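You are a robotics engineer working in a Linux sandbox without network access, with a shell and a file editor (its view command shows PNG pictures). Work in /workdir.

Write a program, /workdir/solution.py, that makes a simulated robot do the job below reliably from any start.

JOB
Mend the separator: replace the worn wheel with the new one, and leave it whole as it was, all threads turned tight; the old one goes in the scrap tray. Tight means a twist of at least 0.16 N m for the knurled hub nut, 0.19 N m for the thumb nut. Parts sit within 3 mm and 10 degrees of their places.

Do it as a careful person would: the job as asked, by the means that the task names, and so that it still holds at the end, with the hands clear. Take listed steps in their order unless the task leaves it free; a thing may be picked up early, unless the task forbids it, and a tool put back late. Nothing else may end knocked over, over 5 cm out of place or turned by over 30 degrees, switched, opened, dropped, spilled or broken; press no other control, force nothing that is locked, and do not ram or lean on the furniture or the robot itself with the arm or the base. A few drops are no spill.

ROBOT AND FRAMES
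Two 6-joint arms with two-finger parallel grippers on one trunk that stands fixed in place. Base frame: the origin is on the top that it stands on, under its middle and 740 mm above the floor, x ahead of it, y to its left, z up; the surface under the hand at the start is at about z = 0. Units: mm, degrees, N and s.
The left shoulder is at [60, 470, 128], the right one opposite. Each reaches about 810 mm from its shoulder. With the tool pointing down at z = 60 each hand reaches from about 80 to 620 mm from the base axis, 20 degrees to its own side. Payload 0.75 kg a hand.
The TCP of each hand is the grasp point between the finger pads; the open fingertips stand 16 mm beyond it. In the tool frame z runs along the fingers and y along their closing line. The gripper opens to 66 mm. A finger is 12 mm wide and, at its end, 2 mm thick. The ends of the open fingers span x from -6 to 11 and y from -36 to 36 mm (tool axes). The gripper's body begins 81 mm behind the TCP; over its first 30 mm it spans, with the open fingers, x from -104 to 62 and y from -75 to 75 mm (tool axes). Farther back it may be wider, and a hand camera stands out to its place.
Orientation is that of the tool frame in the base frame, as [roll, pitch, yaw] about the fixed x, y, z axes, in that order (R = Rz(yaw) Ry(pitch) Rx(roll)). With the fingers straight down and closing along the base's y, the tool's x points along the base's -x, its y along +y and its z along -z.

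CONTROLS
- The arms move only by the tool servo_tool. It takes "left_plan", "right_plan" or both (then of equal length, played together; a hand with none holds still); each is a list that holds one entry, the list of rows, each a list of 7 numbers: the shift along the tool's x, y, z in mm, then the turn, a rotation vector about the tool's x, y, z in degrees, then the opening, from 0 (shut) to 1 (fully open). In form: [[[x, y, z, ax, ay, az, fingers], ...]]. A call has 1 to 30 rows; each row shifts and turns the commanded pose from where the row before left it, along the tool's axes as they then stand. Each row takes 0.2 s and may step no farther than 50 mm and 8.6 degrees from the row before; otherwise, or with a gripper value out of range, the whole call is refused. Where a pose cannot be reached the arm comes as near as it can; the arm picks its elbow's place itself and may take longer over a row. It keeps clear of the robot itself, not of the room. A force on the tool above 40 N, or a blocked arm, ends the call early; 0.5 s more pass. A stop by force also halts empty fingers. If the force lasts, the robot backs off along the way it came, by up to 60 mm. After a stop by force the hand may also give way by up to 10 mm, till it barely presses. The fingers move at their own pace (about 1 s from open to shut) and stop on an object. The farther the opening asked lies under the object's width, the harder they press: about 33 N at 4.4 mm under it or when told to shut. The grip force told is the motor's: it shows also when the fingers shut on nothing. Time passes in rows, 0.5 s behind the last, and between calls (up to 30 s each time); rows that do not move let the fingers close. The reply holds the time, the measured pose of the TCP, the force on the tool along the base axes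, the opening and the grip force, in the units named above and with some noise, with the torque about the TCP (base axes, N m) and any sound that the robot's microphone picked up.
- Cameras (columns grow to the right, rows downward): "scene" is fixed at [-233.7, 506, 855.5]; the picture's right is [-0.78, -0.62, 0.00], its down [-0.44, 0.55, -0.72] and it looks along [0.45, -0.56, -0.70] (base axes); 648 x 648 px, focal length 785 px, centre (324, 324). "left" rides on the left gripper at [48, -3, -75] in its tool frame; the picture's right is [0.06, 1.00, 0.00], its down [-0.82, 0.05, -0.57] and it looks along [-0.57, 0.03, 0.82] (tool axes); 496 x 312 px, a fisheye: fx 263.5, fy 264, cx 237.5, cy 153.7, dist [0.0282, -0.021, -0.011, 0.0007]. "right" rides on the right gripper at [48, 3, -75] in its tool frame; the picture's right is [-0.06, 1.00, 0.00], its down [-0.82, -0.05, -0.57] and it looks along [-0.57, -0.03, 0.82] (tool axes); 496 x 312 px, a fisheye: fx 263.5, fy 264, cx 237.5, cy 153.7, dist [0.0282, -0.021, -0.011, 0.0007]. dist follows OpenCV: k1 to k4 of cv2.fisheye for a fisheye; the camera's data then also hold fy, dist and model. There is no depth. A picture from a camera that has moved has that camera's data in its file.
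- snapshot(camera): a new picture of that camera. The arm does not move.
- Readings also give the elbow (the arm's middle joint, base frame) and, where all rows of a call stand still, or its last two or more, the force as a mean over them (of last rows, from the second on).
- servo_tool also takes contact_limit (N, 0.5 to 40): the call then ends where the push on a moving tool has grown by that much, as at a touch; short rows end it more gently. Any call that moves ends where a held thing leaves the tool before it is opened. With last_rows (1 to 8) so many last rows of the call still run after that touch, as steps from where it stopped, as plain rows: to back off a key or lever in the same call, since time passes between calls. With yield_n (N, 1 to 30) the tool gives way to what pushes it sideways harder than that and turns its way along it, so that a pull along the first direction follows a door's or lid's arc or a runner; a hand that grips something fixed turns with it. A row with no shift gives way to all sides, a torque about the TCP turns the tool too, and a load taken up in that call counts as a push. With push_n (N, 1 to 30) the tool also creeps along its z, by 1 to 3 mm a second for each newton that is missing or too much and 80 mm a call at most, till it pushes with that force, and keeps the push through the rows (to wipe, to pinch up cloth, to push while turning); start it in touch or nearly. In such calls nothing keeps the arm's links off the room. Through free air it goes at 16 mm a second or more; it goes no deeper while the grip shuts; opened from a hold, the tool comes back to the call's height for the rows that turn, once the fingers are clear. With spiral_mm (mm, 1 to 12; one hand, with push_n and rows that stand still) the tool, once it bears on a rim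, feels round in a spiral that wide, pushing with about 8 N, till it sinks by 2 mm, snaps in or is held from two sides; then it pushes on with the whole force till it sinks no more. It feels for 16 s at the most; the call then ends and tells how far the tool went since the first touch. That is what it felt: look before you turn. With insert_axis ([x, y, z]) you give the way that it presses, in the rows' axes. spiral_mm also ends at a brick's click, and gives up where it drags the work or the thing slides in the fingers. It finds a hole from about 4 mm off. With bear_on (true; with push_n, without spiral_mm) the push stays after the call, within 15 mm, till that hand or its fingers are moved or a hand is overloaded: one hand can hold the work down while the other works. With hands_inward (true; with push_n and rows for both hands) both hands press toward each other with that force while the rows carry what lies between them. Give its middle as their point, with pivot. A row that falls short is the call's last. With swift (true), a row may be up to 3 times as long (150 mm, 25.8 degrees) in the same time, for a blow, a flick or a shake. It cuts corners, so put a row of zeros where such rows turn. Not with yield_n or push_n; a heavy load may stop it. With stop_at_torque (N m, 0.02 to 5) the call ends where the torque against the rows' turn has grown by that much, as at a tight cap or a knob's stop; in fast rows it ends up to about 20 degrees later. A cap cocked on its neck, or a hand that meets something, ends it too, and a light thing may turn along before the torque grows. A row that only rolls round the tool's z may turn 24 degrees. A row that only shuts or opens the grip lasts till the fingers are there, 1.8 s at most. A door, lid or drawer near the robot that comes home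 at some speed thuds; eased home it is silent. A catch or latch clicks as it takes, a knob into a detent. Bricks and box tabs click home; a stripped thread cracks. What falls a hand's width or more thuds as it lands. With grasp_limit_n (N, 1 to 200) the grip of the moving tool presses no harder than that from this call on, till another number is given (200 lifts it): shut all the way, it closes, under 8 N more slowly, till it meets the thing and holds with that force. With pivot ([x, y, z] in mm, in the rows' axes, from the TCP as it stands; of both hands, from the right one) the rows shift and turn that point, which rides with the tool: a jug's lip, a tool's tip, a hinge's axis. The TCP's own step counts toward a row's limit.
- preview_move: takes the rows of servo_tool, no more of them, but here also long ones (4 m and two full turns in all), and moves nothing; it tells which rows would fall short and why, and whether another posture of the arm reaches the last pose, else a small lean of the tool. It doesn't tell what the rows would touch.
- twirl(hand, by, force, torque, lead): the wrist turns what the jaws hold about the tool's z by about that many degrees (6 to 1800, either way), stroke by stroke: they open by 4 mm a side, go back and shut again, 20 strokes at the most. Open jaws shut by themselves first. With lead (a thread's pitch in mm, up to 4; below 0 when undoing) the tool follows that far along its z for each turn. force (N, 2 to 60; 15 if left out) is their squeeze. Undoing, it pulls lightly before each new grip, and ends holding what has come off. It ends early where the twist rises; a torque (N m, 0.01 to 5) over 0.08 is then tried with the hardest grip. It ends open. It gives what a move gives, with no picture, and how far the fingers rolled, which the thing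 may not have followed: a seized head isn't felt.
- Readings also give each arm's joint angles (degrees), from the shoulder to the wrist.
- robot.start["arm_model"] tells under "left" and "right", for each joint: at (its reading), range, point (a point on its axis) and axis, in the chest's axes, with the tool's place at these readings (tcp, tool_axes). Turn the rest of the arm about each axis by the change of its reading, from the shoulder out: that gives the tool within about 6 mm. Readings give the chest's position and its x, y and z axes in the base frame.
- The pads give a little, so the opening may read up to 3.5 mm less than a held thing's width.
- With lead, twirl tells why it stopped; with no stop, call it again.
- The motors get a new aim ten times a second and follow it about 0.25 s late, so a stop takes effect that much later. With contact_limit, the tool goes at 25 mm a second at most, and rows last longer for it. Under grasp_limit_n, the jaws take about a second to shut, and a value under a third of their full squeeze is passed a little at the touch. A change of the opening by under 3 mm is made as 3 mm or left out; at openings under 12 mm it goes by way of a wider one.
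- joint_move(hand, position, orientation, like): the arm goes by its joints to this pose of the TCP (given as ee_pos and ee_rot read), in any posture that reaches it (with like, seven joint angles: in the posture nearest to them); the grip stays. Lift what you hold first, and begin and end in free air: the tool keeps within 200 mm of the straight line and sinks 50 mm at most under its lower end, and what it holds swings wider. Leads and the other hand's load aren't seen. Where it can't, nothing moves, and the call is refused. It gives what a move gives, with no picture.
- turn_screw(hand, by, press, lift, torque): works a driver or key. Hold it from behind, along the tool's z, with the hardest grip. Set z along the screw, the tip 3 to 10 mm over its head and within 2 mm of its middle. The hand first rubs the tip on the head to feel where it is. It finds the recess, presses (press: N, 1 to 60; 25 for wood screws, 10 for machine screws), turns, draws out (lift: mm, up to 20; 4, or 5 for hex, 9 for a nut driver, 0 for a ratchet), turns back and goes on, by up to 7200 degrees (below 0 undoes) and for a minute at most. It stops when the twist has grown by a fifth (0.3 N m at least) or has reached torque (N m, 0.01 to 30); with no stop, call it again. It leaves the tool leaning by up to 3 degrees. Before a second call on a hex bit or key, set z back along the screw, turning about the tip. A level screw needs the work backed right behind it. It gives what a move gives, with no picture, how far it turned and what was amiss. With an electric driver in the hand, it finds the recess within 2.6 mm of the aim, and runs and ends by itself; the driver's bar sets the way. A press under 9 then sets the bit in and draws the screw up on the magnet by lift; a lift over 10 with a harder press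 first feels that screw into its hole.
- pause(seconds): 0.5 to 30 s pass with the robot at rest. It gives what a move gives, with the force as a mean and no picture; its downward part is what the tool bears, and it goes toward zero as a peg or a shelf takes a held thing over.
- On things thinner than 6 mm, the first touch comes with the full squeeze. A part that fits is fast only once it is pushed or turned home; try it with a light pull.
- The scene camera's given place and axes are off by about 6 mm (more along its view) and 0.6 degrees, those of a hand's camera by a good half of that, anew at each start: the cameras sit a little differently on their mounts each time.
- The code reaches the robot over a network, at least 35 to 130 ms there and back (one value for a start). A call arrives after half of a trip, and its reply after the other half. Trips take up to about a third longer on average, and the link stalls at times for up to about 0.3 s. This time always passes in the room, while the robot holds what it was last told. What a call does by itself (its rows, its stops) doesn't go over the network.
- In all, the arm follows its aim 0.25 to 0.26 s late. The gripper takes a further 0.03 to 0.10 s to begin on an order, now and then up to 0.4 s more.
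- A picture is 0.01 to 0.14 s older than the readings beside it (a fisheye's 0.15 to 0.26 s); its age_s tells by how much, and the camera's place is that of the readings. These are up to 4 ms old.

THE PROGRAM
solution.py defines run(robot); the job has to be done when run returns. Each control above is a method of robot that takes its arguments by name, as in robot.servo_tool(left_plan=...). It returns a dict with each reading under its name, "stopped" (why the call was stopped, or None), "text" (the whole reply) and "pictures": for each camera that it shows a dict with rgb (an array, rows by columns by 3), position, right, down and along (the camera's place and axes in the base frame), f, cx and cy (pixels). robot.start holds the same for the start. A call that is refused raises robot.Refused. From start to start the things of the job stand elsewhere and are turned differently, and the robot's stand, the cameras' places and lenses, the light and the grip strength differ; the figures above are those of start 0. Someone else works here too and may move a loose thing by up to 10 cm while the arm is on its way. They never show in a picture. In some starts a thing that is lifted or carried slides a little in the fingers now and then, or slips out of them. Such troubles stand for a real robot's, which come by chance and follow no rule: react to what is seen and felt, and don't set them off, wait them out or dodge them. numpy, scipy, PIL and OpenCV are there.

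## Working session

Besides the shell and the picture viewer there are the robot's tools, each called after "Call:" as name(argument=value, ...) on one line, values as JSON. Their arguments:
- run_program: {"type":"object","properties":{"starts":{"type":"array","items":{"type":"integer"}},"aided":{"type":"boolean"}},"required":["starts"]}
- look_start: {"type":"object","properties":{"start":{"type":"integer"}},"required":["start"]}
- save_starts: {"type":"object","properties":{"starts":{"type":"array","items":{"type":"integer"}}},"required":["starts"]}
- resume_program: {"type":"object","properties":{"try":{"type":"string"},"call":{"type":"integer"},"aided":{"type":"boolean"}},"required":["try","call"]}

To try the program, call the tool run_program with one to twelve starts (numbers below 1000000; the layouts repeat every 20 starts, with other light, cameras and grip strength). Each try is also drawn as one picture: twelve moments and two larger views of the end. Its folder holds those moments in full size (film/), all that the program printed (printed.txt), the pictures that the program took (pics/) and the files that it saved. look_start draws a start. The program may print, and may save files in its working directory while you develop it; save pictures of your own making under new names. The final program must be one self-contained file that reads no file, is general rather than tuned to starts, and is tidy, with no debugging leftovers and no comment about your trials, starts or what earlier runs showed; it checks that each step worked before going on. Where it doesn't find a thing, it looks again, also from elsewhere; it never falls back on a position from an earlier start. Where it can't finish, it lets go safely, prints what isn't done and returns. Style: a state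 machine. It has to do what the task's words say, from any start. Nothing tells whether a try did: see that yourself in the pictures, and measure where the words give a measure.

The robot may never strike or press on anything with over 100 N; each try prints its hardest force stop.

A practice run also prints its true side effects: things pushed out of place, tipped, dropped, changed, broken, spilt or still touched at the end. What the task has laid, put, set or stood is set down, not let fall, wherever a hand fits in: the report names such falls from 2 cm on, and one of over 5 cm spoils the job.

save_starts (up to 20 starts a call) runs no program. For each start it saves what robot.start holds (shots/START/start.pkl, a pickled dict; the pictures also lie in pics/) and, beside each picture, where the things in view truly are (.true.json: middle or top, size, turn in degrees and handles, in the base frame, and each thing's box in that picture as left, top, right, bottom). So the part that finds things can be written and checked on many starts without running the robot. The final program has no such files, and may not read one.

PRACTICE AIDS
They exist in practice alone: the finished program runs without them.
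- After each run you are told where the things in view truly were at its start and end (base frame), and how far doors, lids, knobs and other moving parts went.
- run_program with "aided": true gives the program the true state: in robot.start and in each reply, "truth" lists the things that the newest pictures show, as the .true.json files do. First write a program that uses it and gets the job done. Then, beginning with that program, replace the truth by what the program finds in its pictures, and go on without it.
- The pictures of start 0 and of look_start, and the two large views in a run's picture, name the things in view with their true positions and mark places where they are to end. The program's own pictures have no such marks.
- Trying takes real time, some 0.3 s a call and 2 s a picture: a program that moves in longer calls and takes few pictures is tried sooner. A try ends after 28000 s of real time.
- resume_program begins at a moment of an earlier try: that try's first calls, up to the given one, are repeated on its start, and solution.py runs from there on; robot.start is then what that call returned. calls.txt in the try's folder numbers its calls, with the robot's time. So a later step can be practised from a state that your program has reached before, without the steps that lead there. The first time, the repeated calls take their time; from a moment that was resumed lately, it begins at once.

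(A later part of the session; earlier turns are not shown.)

Call:
run_program(starts=[0], aided=true)

```text
start 0: the program ran to its end; ended at 316 s after 217 calls; force stops 0; side effects: none; picture: runs/006_start0/film.png
truly, at the start (base frame, mm): new wheel middle [160.0, -38.0, 11.0], turned -178.0 degrees; spacer collar middle [280.0, 60.0, 78.0], turned -90.0 degrees; wheel guard middle [280.0, 60.0, 125.0], turned -90.0 degrees; thumb nut middle [280.0, 112.0, 125.0], turned -90.0 degrees; thumb nut middle [280.0, 8.0, 125.0], turned -90.0 degrees; worn wheel middle [280.0, 60.0, 61.0], turned -90.0 degrees; scrap tray top [290.0, 320.0, 3.0], turned -90.0 degrees; scrap tray middle [290.0, 320.0, 15.0], turned -90.0 degrees; leaflet middle [493.0, 24.0, 133.0], turned -87.0 degrees
truly, at the end (base frame, mm): new wheel middle [160.0, -38.0, 11.0], turned -178.0 degrees; spacer collar middle [280.0, 60.0, 78.0], turned -90.0 degrees; wheel guard middle [280.0, 60.0, 125.0], turned -90.0 degrees; thumb nut middle [280.0, 112.0, 125.0], turned -148.0 degrees; thumb nut middle [280.0, 8.0, 125.0], turned -90.0 degrees; worn wheel middle [280.0, 60.0, 61.0], turned -90.0 degrees; scrap tray top [290.0, 320.0, 3.0], turned -90.0 degrees; leaflet middle [493.0, 24.0, 133.0], turned -87.0 degrees; scrap tray middle [290.0, 320.0, 15.0], turned -90.0 degrees
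.0, 26.0, 16.0], [117.0, 133.0]), ([280.0, 8.0, 125.0], -90.0, 0, [26.0, 26.0, 16.0], [117.0, 133.0])]
settle True 1 [-0.42  0.23  0.83  0.01  0.14 -0.27]
shut at [  0.2   50.75 138.49] yaw 106.4 tilt [0.17 0.02] open 24.8 sq 9.3 F [-2.   3.2  0.9] M [-0.03  0.13 -0.04]
   [192 servo_tool] stopped in row 6 (left hand): the torque grew by the amount asked; the commanded pose is now the measured one stopped in row 6 (left hand): the torque grew by the amount asked; the commanded pose is now the measured one
rolled at [ -1.36  51.37 138.21] yaw 34.4 tilt [0.03 0.36] open 24.8 sq 8.8 F [0.7 0.1 0.9] M [-0.11 -0.02 -0.12]
   truth [([280.0, 112.0, 125.0], -129.0, 0, [26.0, 26.0, 16.0], [117.0, 133.0]), ([280.0, 8.0, 125.0], -90.0, 0, [26.0, 26.0, 16.0], [117.0, 133.0])]
settle True 5 [ 0.58  0.26 -0.18  0.06 -0.03  0.02]
tight at [  0.02  52.55 139.8 ] yaw -0.9 tilt [0.04 0.06] open 24.5 sq 33.1 F [-1.8  1.7  1.3] M [ 0.02 -0.03  0.19]
tight at [  0.03  52.55 139.8 ] yaw -2.4 tilt [0.07 0.07] open 24.5 sq 32.8 F [-1.7  1.8  1.6] M [-0.02  0.    0.16]
tight at [  0.04  52.44 139.81] yaw -3.8 tilt [0.09 0.01] open 24.5 sq 33.2 F [-1.9  2.4  1.1] M [-0.05  0.01  0.2 ]
tight at [  0.02  52.44 139.79] yaw -5.3 tilt [0.07 0.01] open 24.5 sq 32.7 F [-2.2  2.3  2.6] M [0.02 0.   0.21]
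tight at [  0.03  52.44 139.8 ] yaw -6.7 tilt [0.1  0.02] open 24.5 sq 33.0 F [-2.1  2.7  1.9] M [ 0.02 -0.03  0.22]
tight at [  0.03  52.46 139.79] yaw -8.1 tilt [0.06 0.03] open 24.5 sq 33.1 F [-1.1  1.8  1.8] M [0.   0.01 0.28]
tight at [  0.04  52.45 139.79] yaw -9.7 tilt [0.09 0.03] open 24.5 sq 33.0 F [-1.8  1.8  1.5] M [0.   0.06 0.29]
tight at [  0.02  52.44 139.79] yaw -11.1 tilt [ 0.04 -0.01] open 24.5 sq 33.3 F [-2.8  1.9  1.6] M [-0.05  0.03  0.26]
tight at [  0.03  52.44 139.79] yaw -12.5 tilt [ 0.07 -0.01] open 24.5 sq 33.3 F [-1.7  2.4  1.9] M [-0.03  0.09  0.31]
tight at [  0.05  52.33 139.8 ] yaw -14.2 tilt [ 0.08 -0.01] open 24.5 sq 33.0 F [-1.7  2.3  2.3] M [0.05 0.01 0.34]
tight at [  0.04  52.34 139.8 ] yaw -15.4 tilt [0.05 0.  ] open 24.5 sq 33.5 F [-2.3  2.   1.5] M [ 0.05 -0.03  0.33]
tight at [  0.04  52.33 139.8 ] yaw -17.3 tilt [0.07 0.  ] open 24.5 sq 32.9 F [-0.7  1.8  1.5] M [-0.22  0.14  0.35]
tight at [  0.04  52.34 139.79] yaw -18.3 tilt [0.05 0.01] open 24.5 sq 33.5 F [-1.5  1.5  1.6] M [ 0.2  -0.08  0.42]
   truth [([280.0, 112.0, 125.0], -148.0, 0, [26.0, 26.0, 16.0], [117.0, 133.0]), ([280.0, 8.0, 125.0], -90.0, 0, [26.0, 26.0, 16.0], [117.0, 133.0])]
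```

```bash
cd /workdir/runs/006_start0; tail -n +8 printed.txt | sed 's/, \[26.0, 26.0, 16.0\], \[[0-9., ]*\]//g; s/, (\[280.0, 8.0, 125.0\], -90.0, 0)//; s/  */ /g' | cut -c1-260
```

```text
settle True 3 [-0.15 0.26 -0.02 0.15 0.07 -0.06]
settle True 1 [ 0.1 0.15 -1.15 0.49 0.27 -0.06]
at [ -0.1 51.85 140.65] yaw 0.1 tilt [ 0.27 -0.49] open 38.1 sq 0.1 F [ 0.6 -0.9 1.6] M [0.04 0.03 0.01]
shut at [ -0.08 52.14 140.18] yaw -0.1 tilt [ 0.25 -0.36] open 24.8 sq 32.7 F [-0.5 1.5 4.6] M [-0.02 0. 0.05]
break at [ -0.07 52.14 140.18] yaw 0.5 tilt [ 0.27 -0.37] open 24.8 sq 32.7 F [-0.3 0.6 5.3] M [ 0.07 0. -0.11]
break at [ -0.08 52.14 140.18] yaw 2.3 tilt [ 0.26 -0.38] open 24.8 sq 32.6 F [-0.5 0.5 5.4] M [ 0.03 -0.01 -0.11]
break at [ -0.08 52.25 140.17] yaw 3.9 tilt [ 0.23 -0.33] open 24.8 sq 33.4 F [-0.1 0.1 6.3] M [ 0.04 0.02 -0.12]
break at [ -0.08 52.24 140.18] yaw 5.2 tilt [ 0.28 -0.33] open 24.8 sq 33.3 F [-0.3 -0.4 6. ] M [ 0.05 0.03 -0.09]
break at [ -0.08 52.24 140.18] yaw 6.7 tilt [ 0.25 -0.36] open 24.8 sq 33.4 F [-0.2 0.7 5.8] M [ 0.04 0. -0.08]
break at [ -0.07 52.25 140.18] yaw 8.2 tilt [ 0.29 -0.3 ] open 24.8 sq 33.4 F [-0.2 0.1 5.2] M [ 0.01 -0.01 -0.11]
break at [ -0.09 52.24 140.18] yaw 9.9 tilt [ 0.27 -0.32] open 24.8 sq 33.1 F [-0.7 0.4 5.9] M [ 0.06 0.03 -0.1 ]
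break at [ -0.08 52.23 140.19] yaw 11.4 tilt [ 0.34 -0.32] open 24.8 sq 33.5 F [-0.1 0.5 5.3] M [ 0.04 0.02 -0.07]
break at [ -0.1 52.26 140.18] yaw 12.7 tilt [ 0.31 -0.29] open 24.8 sq 32.6 F [0.1 0.2 4.6] M [ 0.01 0.01 -0.09]
break at [ -0.09 52.25 140.19] yaw 14.2 tilt [ 0.35 -0.29] open 24.8 sq 33.1 F [-0.9 0. 5.8] M [ 0.05 -0.02 -0.05]
settle True 3 [ 0.68 -0.55 0.34 -0.13 -0.1 0. ]
rolled 315 at [ -0.26 53.07 139.42] yaw 76.6 tilt [0.12 0.27] open 24.8 sq 33.6 F [ 1.4 -1. 2.8] M [-0.03 -0.08 -0.06]
pull at [ -0.18 53.27 139.51] yaw 77.2 tilt [0.07 0.29] open 24.8 sq 33.1 F [ 3. -3.4 -18.8] M [-0.22 -0.24 0.01]
 truth [([280.0, 112.0, 126.0], -136.0, 0)]
settle False 8 [ 0.69 -0.06 -0.01 -0.03 -0.13 -0.01]
rolled 615 at [ -0.51 51.56 141.05] yaw 76.9 tilt [-0.21 -0.26] open 24.8 sq 32.7 F [-0.1 -0.1 0.4] M [-0.17 -0.25 -0.01]
pull at [ -0.58 51.65 141.3 ] yaw 77.4 tilt [-0.01 0.03] open 24.8 sq 33.3 F [ 5.3 -7.7 -21. ] M [-0.3 -0.01 -0.02]
 truth [([280.0, 112.0, 127.0], 162.0, 0)]
settle True 2 [-0.31 -0.24 -0.69 0.09 0.13 0.32]
rolled 915 at [ -0.61 51.55 142.57] yaw 76.4 tilt [ 0.13 -0.22] open 24.8 sq 33.3 F [ 0.3 -1. 2.9] M [ 0.05 0. -0.05]
pull at [ -0.49 51.67 142.78] yaw 76.9 tilt [-0.18 0.15] open 24.8 sq 33.4 F [ 4.1 -6.6 -24. ] M [-0.19 -0.2 0.05]
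 truth [([280.0, 112.0, 128.0], 102.0, 0)]
settle True 3 [ 0.2 -0.16 -0.34 -0.09 -0.04 -0.07]
rolled 1215 at [ -0.47 52.54 143.18] yaw 77.2 tilt [ 0.18 -0.35] open 24.8 sq 33.1 F [ 1.1 -4. -0.1] M [-0.03 -0.19 -0.01]
pull at [ -0.37 52.48 143.4 ] yaw 77.5 tilt [-0.24 0.34] open 24.8 sq 33.0 F [ 0.4 -3.5 -8.4] M [-0.29 -0.2 0.03]
 truth [([280.0, 112.0, 128.0], 41.0, 0)]
settle True 4 [-0.31 -0.78 0.35 -0.19 0.02 -0.39]
rolled 1515 at [ -0.38 52.45 143.3 ] yaw 76.5 tilt [ 0.19 -0.24] open 24.8 sq 32.9 F [ 1. -3.9 0.2] M [ 0. -0.19 -0.06]
pull at [ -0.37 52.35 143.4 ] yaw 76.8 tilt [-0.05 0.02] open 24.5 sq 33.2 F [ 2.3 -3.6 -9.8] M [-0.27 -0.2 0.04]
 truth [([280.0, 112.0, 129.0], -20.0, 0)]
settle True 4 [-0.7 -0.05 0.62 0.09 0.17 -0.15]
rolled 1815 at [ -0.57 50.94 145.08] yaw 76.6 tilt [ 0.24 -0.15] open 24.1 sq 33.1 F [0.4 1.9 0. ] M [ 0.2 0.29 -0.05]
pull at [ -0.59 51.03 145.18] yaw 77.1 tilt [ 0.04 -0.19] open 24.1 sq 32.7 F [ 4.5 -6.4 -20. ] M [-0.22 -0.08 0.02]
 truth [([280.0, 112.0, 130.0], -81.0, 0)]
settle True 4 [ 0.29 0.24 -0.43 0.03 -0.03 -0.06]
rolled 2115 at [ -0.31 51.46 145.65] yaw 76.8 tilt [-0.23 -0.34] open 24.1 sq 33.1 F [-0.9 1.4 0.3] M [-0.14 -0.19 -0.04]
pull at [ -0.36 51.44 145.91] yaw 77.3 tilt [-0. 0.12] open 24.1 sq 33.1 F [ 3.7 -6.8 -18.4] M [-0.28 -0.03 0.01]
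 truth [([280.0, 112.0, 131.0], -144.0, 0)]
settle True 2 [-0.43 0.36 -0.81 0.22 0.15 0.33]
rolled 2415 at [ -0.79 51.07 145.88] yaw 76.9 tilt [ 0.07 -0.12] open 24.1 sq 32.7 F [-1.1 0. 2.8] M [-0.01 -0.06 -0.04]
pull at [ -1.72 53.65 152.95] yaw 77.3 tilt [-0.31 0.52] open 24.1 sq 32.9 F [-0.2 0. -1.7] M [-0.01 -0.02 0.03]
 truth [([279.0, 114.0, 138.0], 156.0, 1)]
lift at [ -2.09 55.45 177.72] yaw 77.3 tilt [-0.47 1.06] open 24.1 sq 32.8 F [ 0.1 0.8 -1.7] M [-0.07 0. -0.08]
 truth [([278.0, 116.0, 164.0], 79.0, 1)]
settle True 1 [-0.37 0.47 0.14 -0.06 0.37 0.35]
 truth [([282.0, 111.0, 141.0], 78.0, 0)]
 [120 servo_tool] stopped in row 4 (left hand): the force on the tool changed by as much as was asked; the commanded pose now lies on the row's line, as far along as the tool got stopped in row 4 (left hand): the force on the tool changed by as much as was ask
touch at [ 0.25 51.63 149.42] yaw -0.3 tilt [ 0.26 -0.06] open 24.1 sq 32.7 F [-1.2 -0.9 2.2] M [-0.05 0.07 -0.04]
 truth [([282.0, 112.0, 134.0], 78.0, 0)]
pushroll at [ 0.66 51.52 147.04] yaw 160.3 tilt [ 0.61 -0.07] open 24.1 sq 33.3 F [-1. 0.3 0.6] M [0.05 0.07 0. ]
 truth [([280.0, 112.0, 132.0], -122.0, 0)]
pull at [ -0.62 52.64 148.94] yaw 159.7 tilt [0.05 0.25] open 24.1 sq 32.9 F [ 1. -0.6 -1.2] M [-0.02 -0.06 0.03]
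 truth [([279.0, 113.0, 134.0], -122.0, 0)]
 truth [([280.0, 112.0, 131.0], -122.0, 0)]
settle True 5 [ 0.47 -0.46 0.1 -0.08 -0.1 0.08]
shut at [ -0.66 52.46 145.4 ] yaw 105.8 tilt [-0.12 0.07] open 24.8 sq 8.4 F [0.3 1.2 0.5] M [-0.03 -0.01 -0.04]
rolled at [ -0.56 52.15 144.79] yaw 166.5 tilt [-0.15 0.05] open 24.8 sq 8.9 F [-0.9 1.5 0.1] M [ 0.04 -0.02 0.04]
 truth [([280.0, 112.0, 130.0], -60.0, 0)]
settle True 0 [ 0.98 0.03 -0.49 -0.12 -0.23 0. ]
shut at [ -0.39 52.06 144.98] yaw 106.2 tilt [-0.27 0.02] open 24.8 sq 8.6 F [ 0.5 0. -0.2] M [-0.04 -0.03 0.01]
rolled at [ -0.17 52.24 144.12] yaw 166.8 tilt [-0.12 0.17] open 24.8 sq 8.8 F [ 0.7 -0.6 0.3] M [ 0.06 -0.08 0.05]
 truth [([280.0, 112.0, 129.0], 1.0, 0)]
settle True 5 [-0.23 0.56 0.21 0.06 0.15 0.11]
shut at [ -0.49 51.98 142.98] yaw 105.9 tilt [0.01 0.06] open 24.8 sq 8.9 F [ 0.8 -2.5 0.1] M [ 0. 0.03 -0.01]
rolled at [ -0.37 52.35 142.39] yaw 166.4 tilt [-0.02 0.11] open 24.8 sq 8.5 F [ 0.9 -1.7 -0.2] M [ 0.07 -0.05 0.02]
 truth [([280.0, 112.0, 128.0], 62.0, 0)]
settle True 4 [-0.12 -0.14 -0.1 -0.04 0.12 0.01]
shut at [ -0.18 51.95 142.6 ] yaw 105.8 tilt [-0.09 -0.01] open 24.8 sq 9.1 F [-0.4 0.7 -0.7] M [-0.06 0.03 -0.01]
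rolled at [ 0.02 52.17 141.9 ] yaw 166.3 tilt [-0.2 0.27] open 24.8 sq 8.6 F [-1.8 0.6 -0.6] M [ 0.1 -0.08 0.02]
 truth [([280.0, 112.0, 128.0], 122.0, 0)]
settle True 6 [-0.73 0.65 -0.29 0.17 0.2 -0. ]
shut at [ 0.19 50.74 142.76] yaw 106.4 tilt [ 0.05 -0.31] open 24.8 sq 7.7 F [-1.3 1.6 0.5] M [-0.02 -0.01 0.01]
rolled at [ 1.1 51.86 141.98] yaw 167.3 tilt [ 0.05 -0.12] open 24.8 sq 8.3 F [-1.5 0.5 1.3] M [0.01 0.03 0.02]
 truth [([280.0, 112.0, 127.0], -177.0, 0)]
settle True 4 [-0. 0.26 0.71 0.08 0.07 0.17]
shut at [ -0.08 50.85 141.09] yaw 106.3 tilt [ 0.3 -0.15] open 24.8 sq 7.7 F [-2.4 2. 0.3] M [ 0.02 -0.07 -0.02]
rolled at [ 0.63 51.85 140.5 ] yaw 166.8 tilt [0.32 0.11] open 24.8 sq 7.5 F [-1.5 1.9 0. ] M [ 0.06 -0.04 0.03]
 truth [([280.0, 112.0, 126.0], -116.0, 0)]
settle True 1 [-0.11 -0.05 0.61 -0.09 0.12 -0.19]
shut at [ -0.57 52.97 139.8 ] yaw 106.4 tilt [-0.14 0.25] open 24.8 sq 8.2 F [ 0.8 -1. 1.3] M [0.11 0.02 0.02]
rolled at [ -1.17 52.28 139.27] yaw 166.8 tilt [-0.26 0.05] open 24.8 sq 8.9 F [ 1. -1.3 0.1] M [ 0.01 -0.08 0.03]
 truth [([280.0, 112.0, 125.0], -57.0, 0)]
settle True 1 [-0.42 0.23 0.83 0.01 0.14 -0.27]
shut at [ 0.2 50.75 138.49] yaw 106.4 tilt [0.17 0.02] open 24.8 sq 9.3 F [-2. 3.2 0.9] M [-0.03 0.13 -0.04]
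 [192 servo_tool] stopped in row 6 (left hand): the torque grew by the amount asked; the commanded pose is now the measured one stopped in row 6 (left hand): the torque grew by the amount asked; the commanded pose is now the measured one
rolled at [ -1.36 51.37 138.21] yaw 34.4 tilt [0.03 0.36] open 24.8 sq 8.8 F [0.7 0.1 0.9] M [-0.11 -0.02 -0.12]
 truth [([280.0, 112.0, 125.0], -129.0, 0)]
settle True 5 [ 0.58 0.26 -0.18 0.06 -0.03 0.02]
tight at [ 0.02 52.55 139.8 ] yaw -0.9 tilt [0.04 0.06] open 24.5 sq 33.1 F [-1.8 1.7 1.3] M [ 0.02 -0.03 0.19]
tight at [ 0.03 52.55 139.8 ] yaw -2.4 tilt [0.07 0.07] open 24.5 sq 32.8 F [-1.7 1.8 1.6] M [-0.02 0. 0.16]
tight at [ 0.04 52.44 139.81] yaw -3.8 tilt [0.09 0.01] open 24.5 sq 33.2 F [-1.9 2.4 1.1] M [-0.05 0.01 0.2 ]
tight at [ 0.02 52.44 139.79] yaw -5.3 tilt [0.07 0.01] open 24.5 sq 32.7 F [-2.2 2.3 2.6] M [0.02 0. 0.21]
tight at [ 0.03 52.44 139.8 ] yaw -6.7 tilt [0.1 0.02] open 24.5 sq 33.0 F [-2.1 2.7 1.9] M [ 0.02 -0.03 0.22]
tight at [ 0.03 52.46 139.79] yaw -8.1 tilt [0.06 0.03] open 24.5 sq 33.1 F [-1.1 1.8 1.8] M [0. 0.01 0.28]
tight at [ 0.04 52.45 139.79] yaw -9.7 tilt [0.09 0.03] open 24.5 sq 33.0 F [-1.8 1.8 1.5] M [0. 0.06 0.29]
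tight at [ 0.02 52.44 139.79] yaw -11.1 tilt [ 0.04 -0.01] open 24.5 sq 33.3 F [-2.8 1.9 1.6] M [-0.05 0.03 0.26]
tight at [ 0.03 52.44 139.79] yaw -12.5 tilt [ 0.07 -0.01] open 24.5 sq 33.3 F [-1.7 2.4 1.9] M [-0.03 0.09 0.31]
tight at [ 0.05 52.33 139.8 ] yaw -14.2 tilt [ 0.08 -0.01] open 24.5 sq 33.0 F [-1.7 2.3 2.3] M [0.05 0.01 0.34]
tight at [ 0.04 52.34 139.8 ] yaw -15.4 tilt [0.05 0. ] open 24.5 sq 33.5 F [-2.3 2. 1.5] M [ 0.05 -0.03 0.33]
tight at [ 0.04 52.33 139.8 ] yaw -17.3 tilt [0.07 0. ] open 24.5 sq 32.9 F [-0.7 1.8 1.5] M [-0.22 0.14 0.35]
tight at [ 0.04 52.34 139.79] yaw -18.3 tilt [0.05 0.01] open 24.5 sq 33.5 F [-1.5 1.5 1.6] M [ 0.2 -0.08 0.42]
 truth [([280.0, 112.0, 125.0], -148.0, 0)]
```

```bash
cd /workdir && wc -l src/*.py dev/*.py && cat src/a_head.py src/b_geom.py src/c_shape.py src/d_parts.py
```

```text
   10 src/a_head.py
  104 src/b_geom.py
   99 src/c_shape.py
   55 src/d_parts.py
  158 src/e_vision.py
  260 src/f_arm.py
   17 dev/base0.py
    8 dev/build.py
   38 dev/bundle0.py
  138 dev/edge0.py
   85 dev/finger0.py
   28 dev/hooks.py
   41 dev/kin0.py
  714 dev/lib.py
   14 dev/mont.py
   42 dev/util.py
   46 dev/x1.py
   24 dev/x_common.py
 1881 total
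"""Mend the screw separator: take it apart, change the wheel, and build it up again.

The hand cameras do all the measuring. Edge models of the separator, of its parts and of the
robot's own fingers are fitted to their pictures; the same fits calibrate each arm's joints and
camera mount. Units are mm, degrees, N and s; a pose is a 4 x 4 matrix.
"""
import cv2
import numpy as np
from scipy.spatial.transform import Rotation


# ---------------------------------------------------------------------------------- geometry

def rot(turn):
    """Rotation matrix of a rotation vector."""
    return cv2.Rodrigues(np.radians(np.asarray(turn, float)))[0]


def rotvec(matrix):
    return Rotation.from_matrix(matrix[:3, :3]).as_rotvec(degrees=True)


def pose(place=(0, 0, 0), turn=(0, 0, 0)):
    matrix = np.eye(4)
    matrix[:3, :3] = rot(turn)
    matrix[:3, 3] = place
    return matrix


def upright(place, yaw=0.0):
    return pose(place, (0, 0, yaw))


def hand_down(place, yaw=0.0):
    """Tool pose with the fingers straight down; at yaw 0 its camera looks ahead of the robot."""
    return upright(place, yaw) @ np.diag([-1.0, 1.0, -1.0, 1.0])


def inverse(matrix):
    out = np.eye(4)
    out[:3, :3] = matrix[:3, :3].T
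    out[:3, 3] = -matrix[:3, :3].T @ matrix[:3, 3]
    return out


def carry(matrix, points):
    return np.asarray(points, float) @ matrix[:3, :3].T + matrix[:3, 3]


def shifted(matrix, shift=(0, 0, 0), turn=(0, 0, 0)):
    """The pose moved along, and turned in place about, the axes of the frame it is given in."""
    out = matrix.copy()
    out[:3, :3] = rot(turn) @ matrix[:3, :3]
    out[:3, 3] += shift
    return out


def difference(to, start):
    """Shift and turn that lead from one pose to another, for `shifted`."""
    return np.r_[to[:3, 3] - start[:3, 3], rotvec(to[:3, :3] @ start[:3, :3].T)]


def wrap(angle, period=360.0):
    return (angle + period / 2) % period - period / 2


def yaw_of(matrix):
    """Turn about the vertical, of an upright thing or of a hand that points down."""
    return float(np.degrees(np.arctan2(-matrix[0, 1], matrix[1, 1])))


def lean_of(matrix):
    return float(np.degrees(np.arccos(np.clip(matrix[2, 2], -1, 1))))


def norm(vector):
    return np.linalg.norm(vector, axis=-1)


def unit(vector):
    return vector / (norm(vector)[..., None] + 1e-12)


class Lens:
    """Pinhole or fisheye projection; `error` is focal length in percent and centre in pixels."""

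    def __init__(self, data, error=(0.0, 0.0, 0.0)):
        self.focal = np.array([data["f"], data.get("fy", data["f"])]) * (1 + error[0] / 100)
        self.centre = np.array([data["cx"] + error[1], data["cy"] + error[2]])
        self.bend = data["dist"] if data.get("model") == "fisheye" else None

    def _stretch(self, angle):
        square, k = angle * angle, self.bend
        return 1 + square * (k[0] + square * (k[1] + square * (k[2] + square * k[3])))

    def project(self, points):
        if self.bend is None:
            return points[..., :2] / np.maximum(points[..., 2:], 1.0) * self.focal + self.centre
        radius = np.hypot(points[..., 0], points[..., 1]) + 1e-9
        angle = np.minimum(np.arctan2(radius, points[..., 2]), 1.4)
        scale = angle * self._stretch(angle) / radius
        return points[..., :2] * scale[..., None] * self.focal + self.centre

    def rays(self, pixels):
        flat = (np.asarray(pixels, float) - self.centre) / self.focal
        if self.bend is None:
            return unit(np.concatenate([flat, np.ones_like(flat[..., :1])], -1))
        radius = norm(flat) + 1e-9
        angle = radius
        for _ in range(6):
            angle = radius / self._stretch(angle)
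        side = flat * (np.sin(angle) / radius)[..., None]
        return np.concatenate([side, np.cos(angle)[..., None]], -1)


# ------------------------------------------------------------------------------- edge models

GREY, RED, WARM, COLD = range(4)            # picture channels in which an edge is sought
ANY, FAR, NEAR = 0, -1, 1                   # on which side of a thing an edge counts
DARK, BLACK, EITHER = (GREY, -1), (RED, -1), (GREY, 0)
AMBER, BLUE, LIGHT = (WARM, 1), (COLD, 1), (GREY, 1)


class Shape:
    """A rigid thing: points on its edges, and solids that hide what lies behind them.

    An edge's `look` is a channel and whether its inner side is higher (1) or lower (-1) in it.
    """

    def __init__(self):
        self.edges = np.zeros((0, 13))      # point, tangent, outward, channel, sign, side, weight
        self.walls = []                     # upright cylinders, whose outline depends on the eye
        self.drums = []
        self.boxes = []

    @staticmethod
    def _rows(points, tangents, outward, look, side, weight):
        rows = np.empty((len(points), 13))
        rows[:, 0:3], rows[:, 3:6], rows[:, 6:9] = points, tangents, outward
        rows[:, 9:] = (*look, side, weight)
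        return rows

    @classmethod
    def _straight(cls, start, end, outward, look, side, weight, step):
        start, end = np.array(start, float), np.array(end, float)
        count = max(2, int(norm(end - start) / step))
        points = start + np.outer((np.arange(count) + 1) / (count + 1), end - start)
        return cls._rows(points, unit(end - start), outward, look, side, weight)

    def line(self, start, end, outward, look, side=ANY, weight=1.0, step=4.0):
        rows = self._straight(start, end, outward, look, side, weight, step)
        self.edges = np.vstack([self.edges, rows])
        return self

    def rim(self, radius, z, look, side=ANY, at=(0, 0), weight=1.0):
        count = int(np.clip(3 * radius + 6, 12, 64))
        angle = (np.arange(count) + 0.5) * 2 * np.pi / count
        outward = np.stack([np.cos(angle), np.sin(angle), 0 * angle], 1)
        rows = self._rows(np.r_[at, z] + radius * outward, np.cross((0, 0, 1), outward), outward,
                          look, side, weight)
        self.edges = np.vstack([self.edges, rows])
        return self

    def frame(self, half_x, half_y, z, look, side=ANY, weight=1.0):
        for s in (1, -1):
            x, y = s * half_x, s * half_y
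            self.line((x, -y, z), (x, y, z), (s, 0, 0), look, side, weight)
            self.line((-x, y, z), (x, y, z), (0, s, 0), look, side, weight)
        return self

    def wall(self, radius, low, high, look, at=(0, 0), weight=1.0):
        self.walls.append((np.array(at, float), radius, low, high, look, weight))
        return self

    def drum(self, radius, low, high, at=(0, 0)):
        self.drums.append((*at, radius, low, high))
        return self

    def box(self, low, high):
        self.boxes.append((np.array(low, float), np.array(high, float)))
        return self

    def outline(self, eye):
        """The edge points that count when the thing is seen from `eye`."""
        facing = ((eye - self.edges[:, :3]) * self.edges[:, 6:9]).sum(1)
        parts = [self.edges[self.edges[:, 11] * facing >= 0]]
        for at, radius, low, high, look, weight in self.walls:
            away = eye[:2] - at
            if norm(away) > 1.6 * radius:
                for s in (1, -1):
                    angle = np.arctan2(away[1], away[0]) + s * np.arccos(radius / norm(away))
                    outward = np.array([np.cos(angle), np.sin(angle), 0])
                    foot = at + radius * outward[:2]
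                    parts.append(self._straight((*foot, low), (*foot, high), outward, look, ANY,
                                                weight, 3.5))
        return np.vstack(parts)

    def hides(self, points, eye, grow=-0.4):
        """Which points lie behind this thing's solids, these grown by `grow`."""
        way = eye - points + 1e-9
        hidden = np.zeros(len(points), bool)
        for x, y, radius, low, high in self.drums:
            off = points[:, :2] - (x, y)
            a, b = (way[:, :2] ** 2).sum(1), (off * way[:, :2]).sum(1)
            root = np.sqrt(np.maximum(b * b - a * ((off ** 2).sum(1) - (radius + grow) ** 2), 0))
            ends = (np.array([[low - grow], [high + grow]]) - points[:, 2]) / way[:, 2]
            enter = np.maximum(np.maximum((-b - root) / a, ends.min(0)), 0)
            hidden |= enter < np.minimum(np.minimum((root - b) / a, ends.max(0)), 1)
        for low, high in self.boxes:
            ends = np.stack([(low - grow - points) / way, (high + grow - points) / way])
            hidden |= np.maximum(ends.min(0).max(1), 0) < np.minimum(ends.max(0).min(1), 1)
        return hidden


TIP = 16.0                                  # the fingertips stand this far beyond the TCP
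FULL_OPEN = 66.0
# Corners of a finger in the tool frame, with y counted outward from its gripping face.
FINGER_TIP = np.array([(-0.89, -0.1, 16.03), (6.58, -0.06, 16.06)])
FINGER_BACK = np.array([(-24.55, 6.51, -48.64), (-0.89, -0.1, 16.03)])
FINGER_FRONT = np.array([(7.94, -0.16, 20.91), (18.74, 24.22, -34.06)])


def finger_points(points, opening, side):
    return (points + (0, opening / 2, 0)) * (1, side, 1)


def fingers_shape(opening):
    shape = Shape()
    for s in (1, -1):
        shape.line(*finger_points(FINGER_TIP, opening, s), (0, -s, 0), DARK, step=1.2)
        shape.line(*finger_points(FINGER_BACK, opening, s), (0, -s, 0), DARK, step=3.0)
        shape.line(*finger_points(FINGER_FRONT, opening, s), (0, s, 0), DARK, step=3.0)
    return shape


# Each part has its origin in the middle of its underside.

def base_shape():
    shape = Shape().box((-47.3, -72, 0), (47.3, 72, 49.6))
    shape.frame(47.3, 72.05, 49.6, EITHER, FAR).frame(47.3, 72.05, 49.6, EITHER, NEAR, 0.6)
    for y in (52, -52):
        shape.drum(7, 50, 112, (0, y)).wall(6.9, 52, 110, EITHER, (0, y), 0.4)
    return shape


def guard_shape():
    shape = Shape().box((-27.7, -67.8, 0.4), (27.7, 67.8, 5.2)).drum(8.7, 14, 24.1).drum(6.5, 5, 14)
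    shape.frame(27.65, 67.8, 5.2, AMBER, FAR).frame(27.65, 67.8, 0.45, AMBER, NEAR)
    return shape.rim(8.67, 24.1, BLACK, FAR).wall(8.67, 14, 24, BLACK)


def thumb_nut_shape():
    shape = Shape().drum(12.3, 4.7, 16).drum(8, 0, 5).wall(12.6, 5, 16, BLACK)
    return shape.rim(12.3, 16, BLACK, FAR).rim(12.3, 4.7, BLACK, NEAR).rim(3.1, 16, DARK)


def hub_nut_shape():
    return Shape().drum(15, 0, 16)


def collar_shape():
    return Shape().drum(12, 0, 11).wall(12, 1, 10, BLUE)


def wheel_shape(look):
    shape = Shape().drum(27.7, 0, 10.3).drum(15, 10, 22)
    return shape.rim(27.7, 10.3, look, FAR).rim(27.7, 0, look, NEAR)
```

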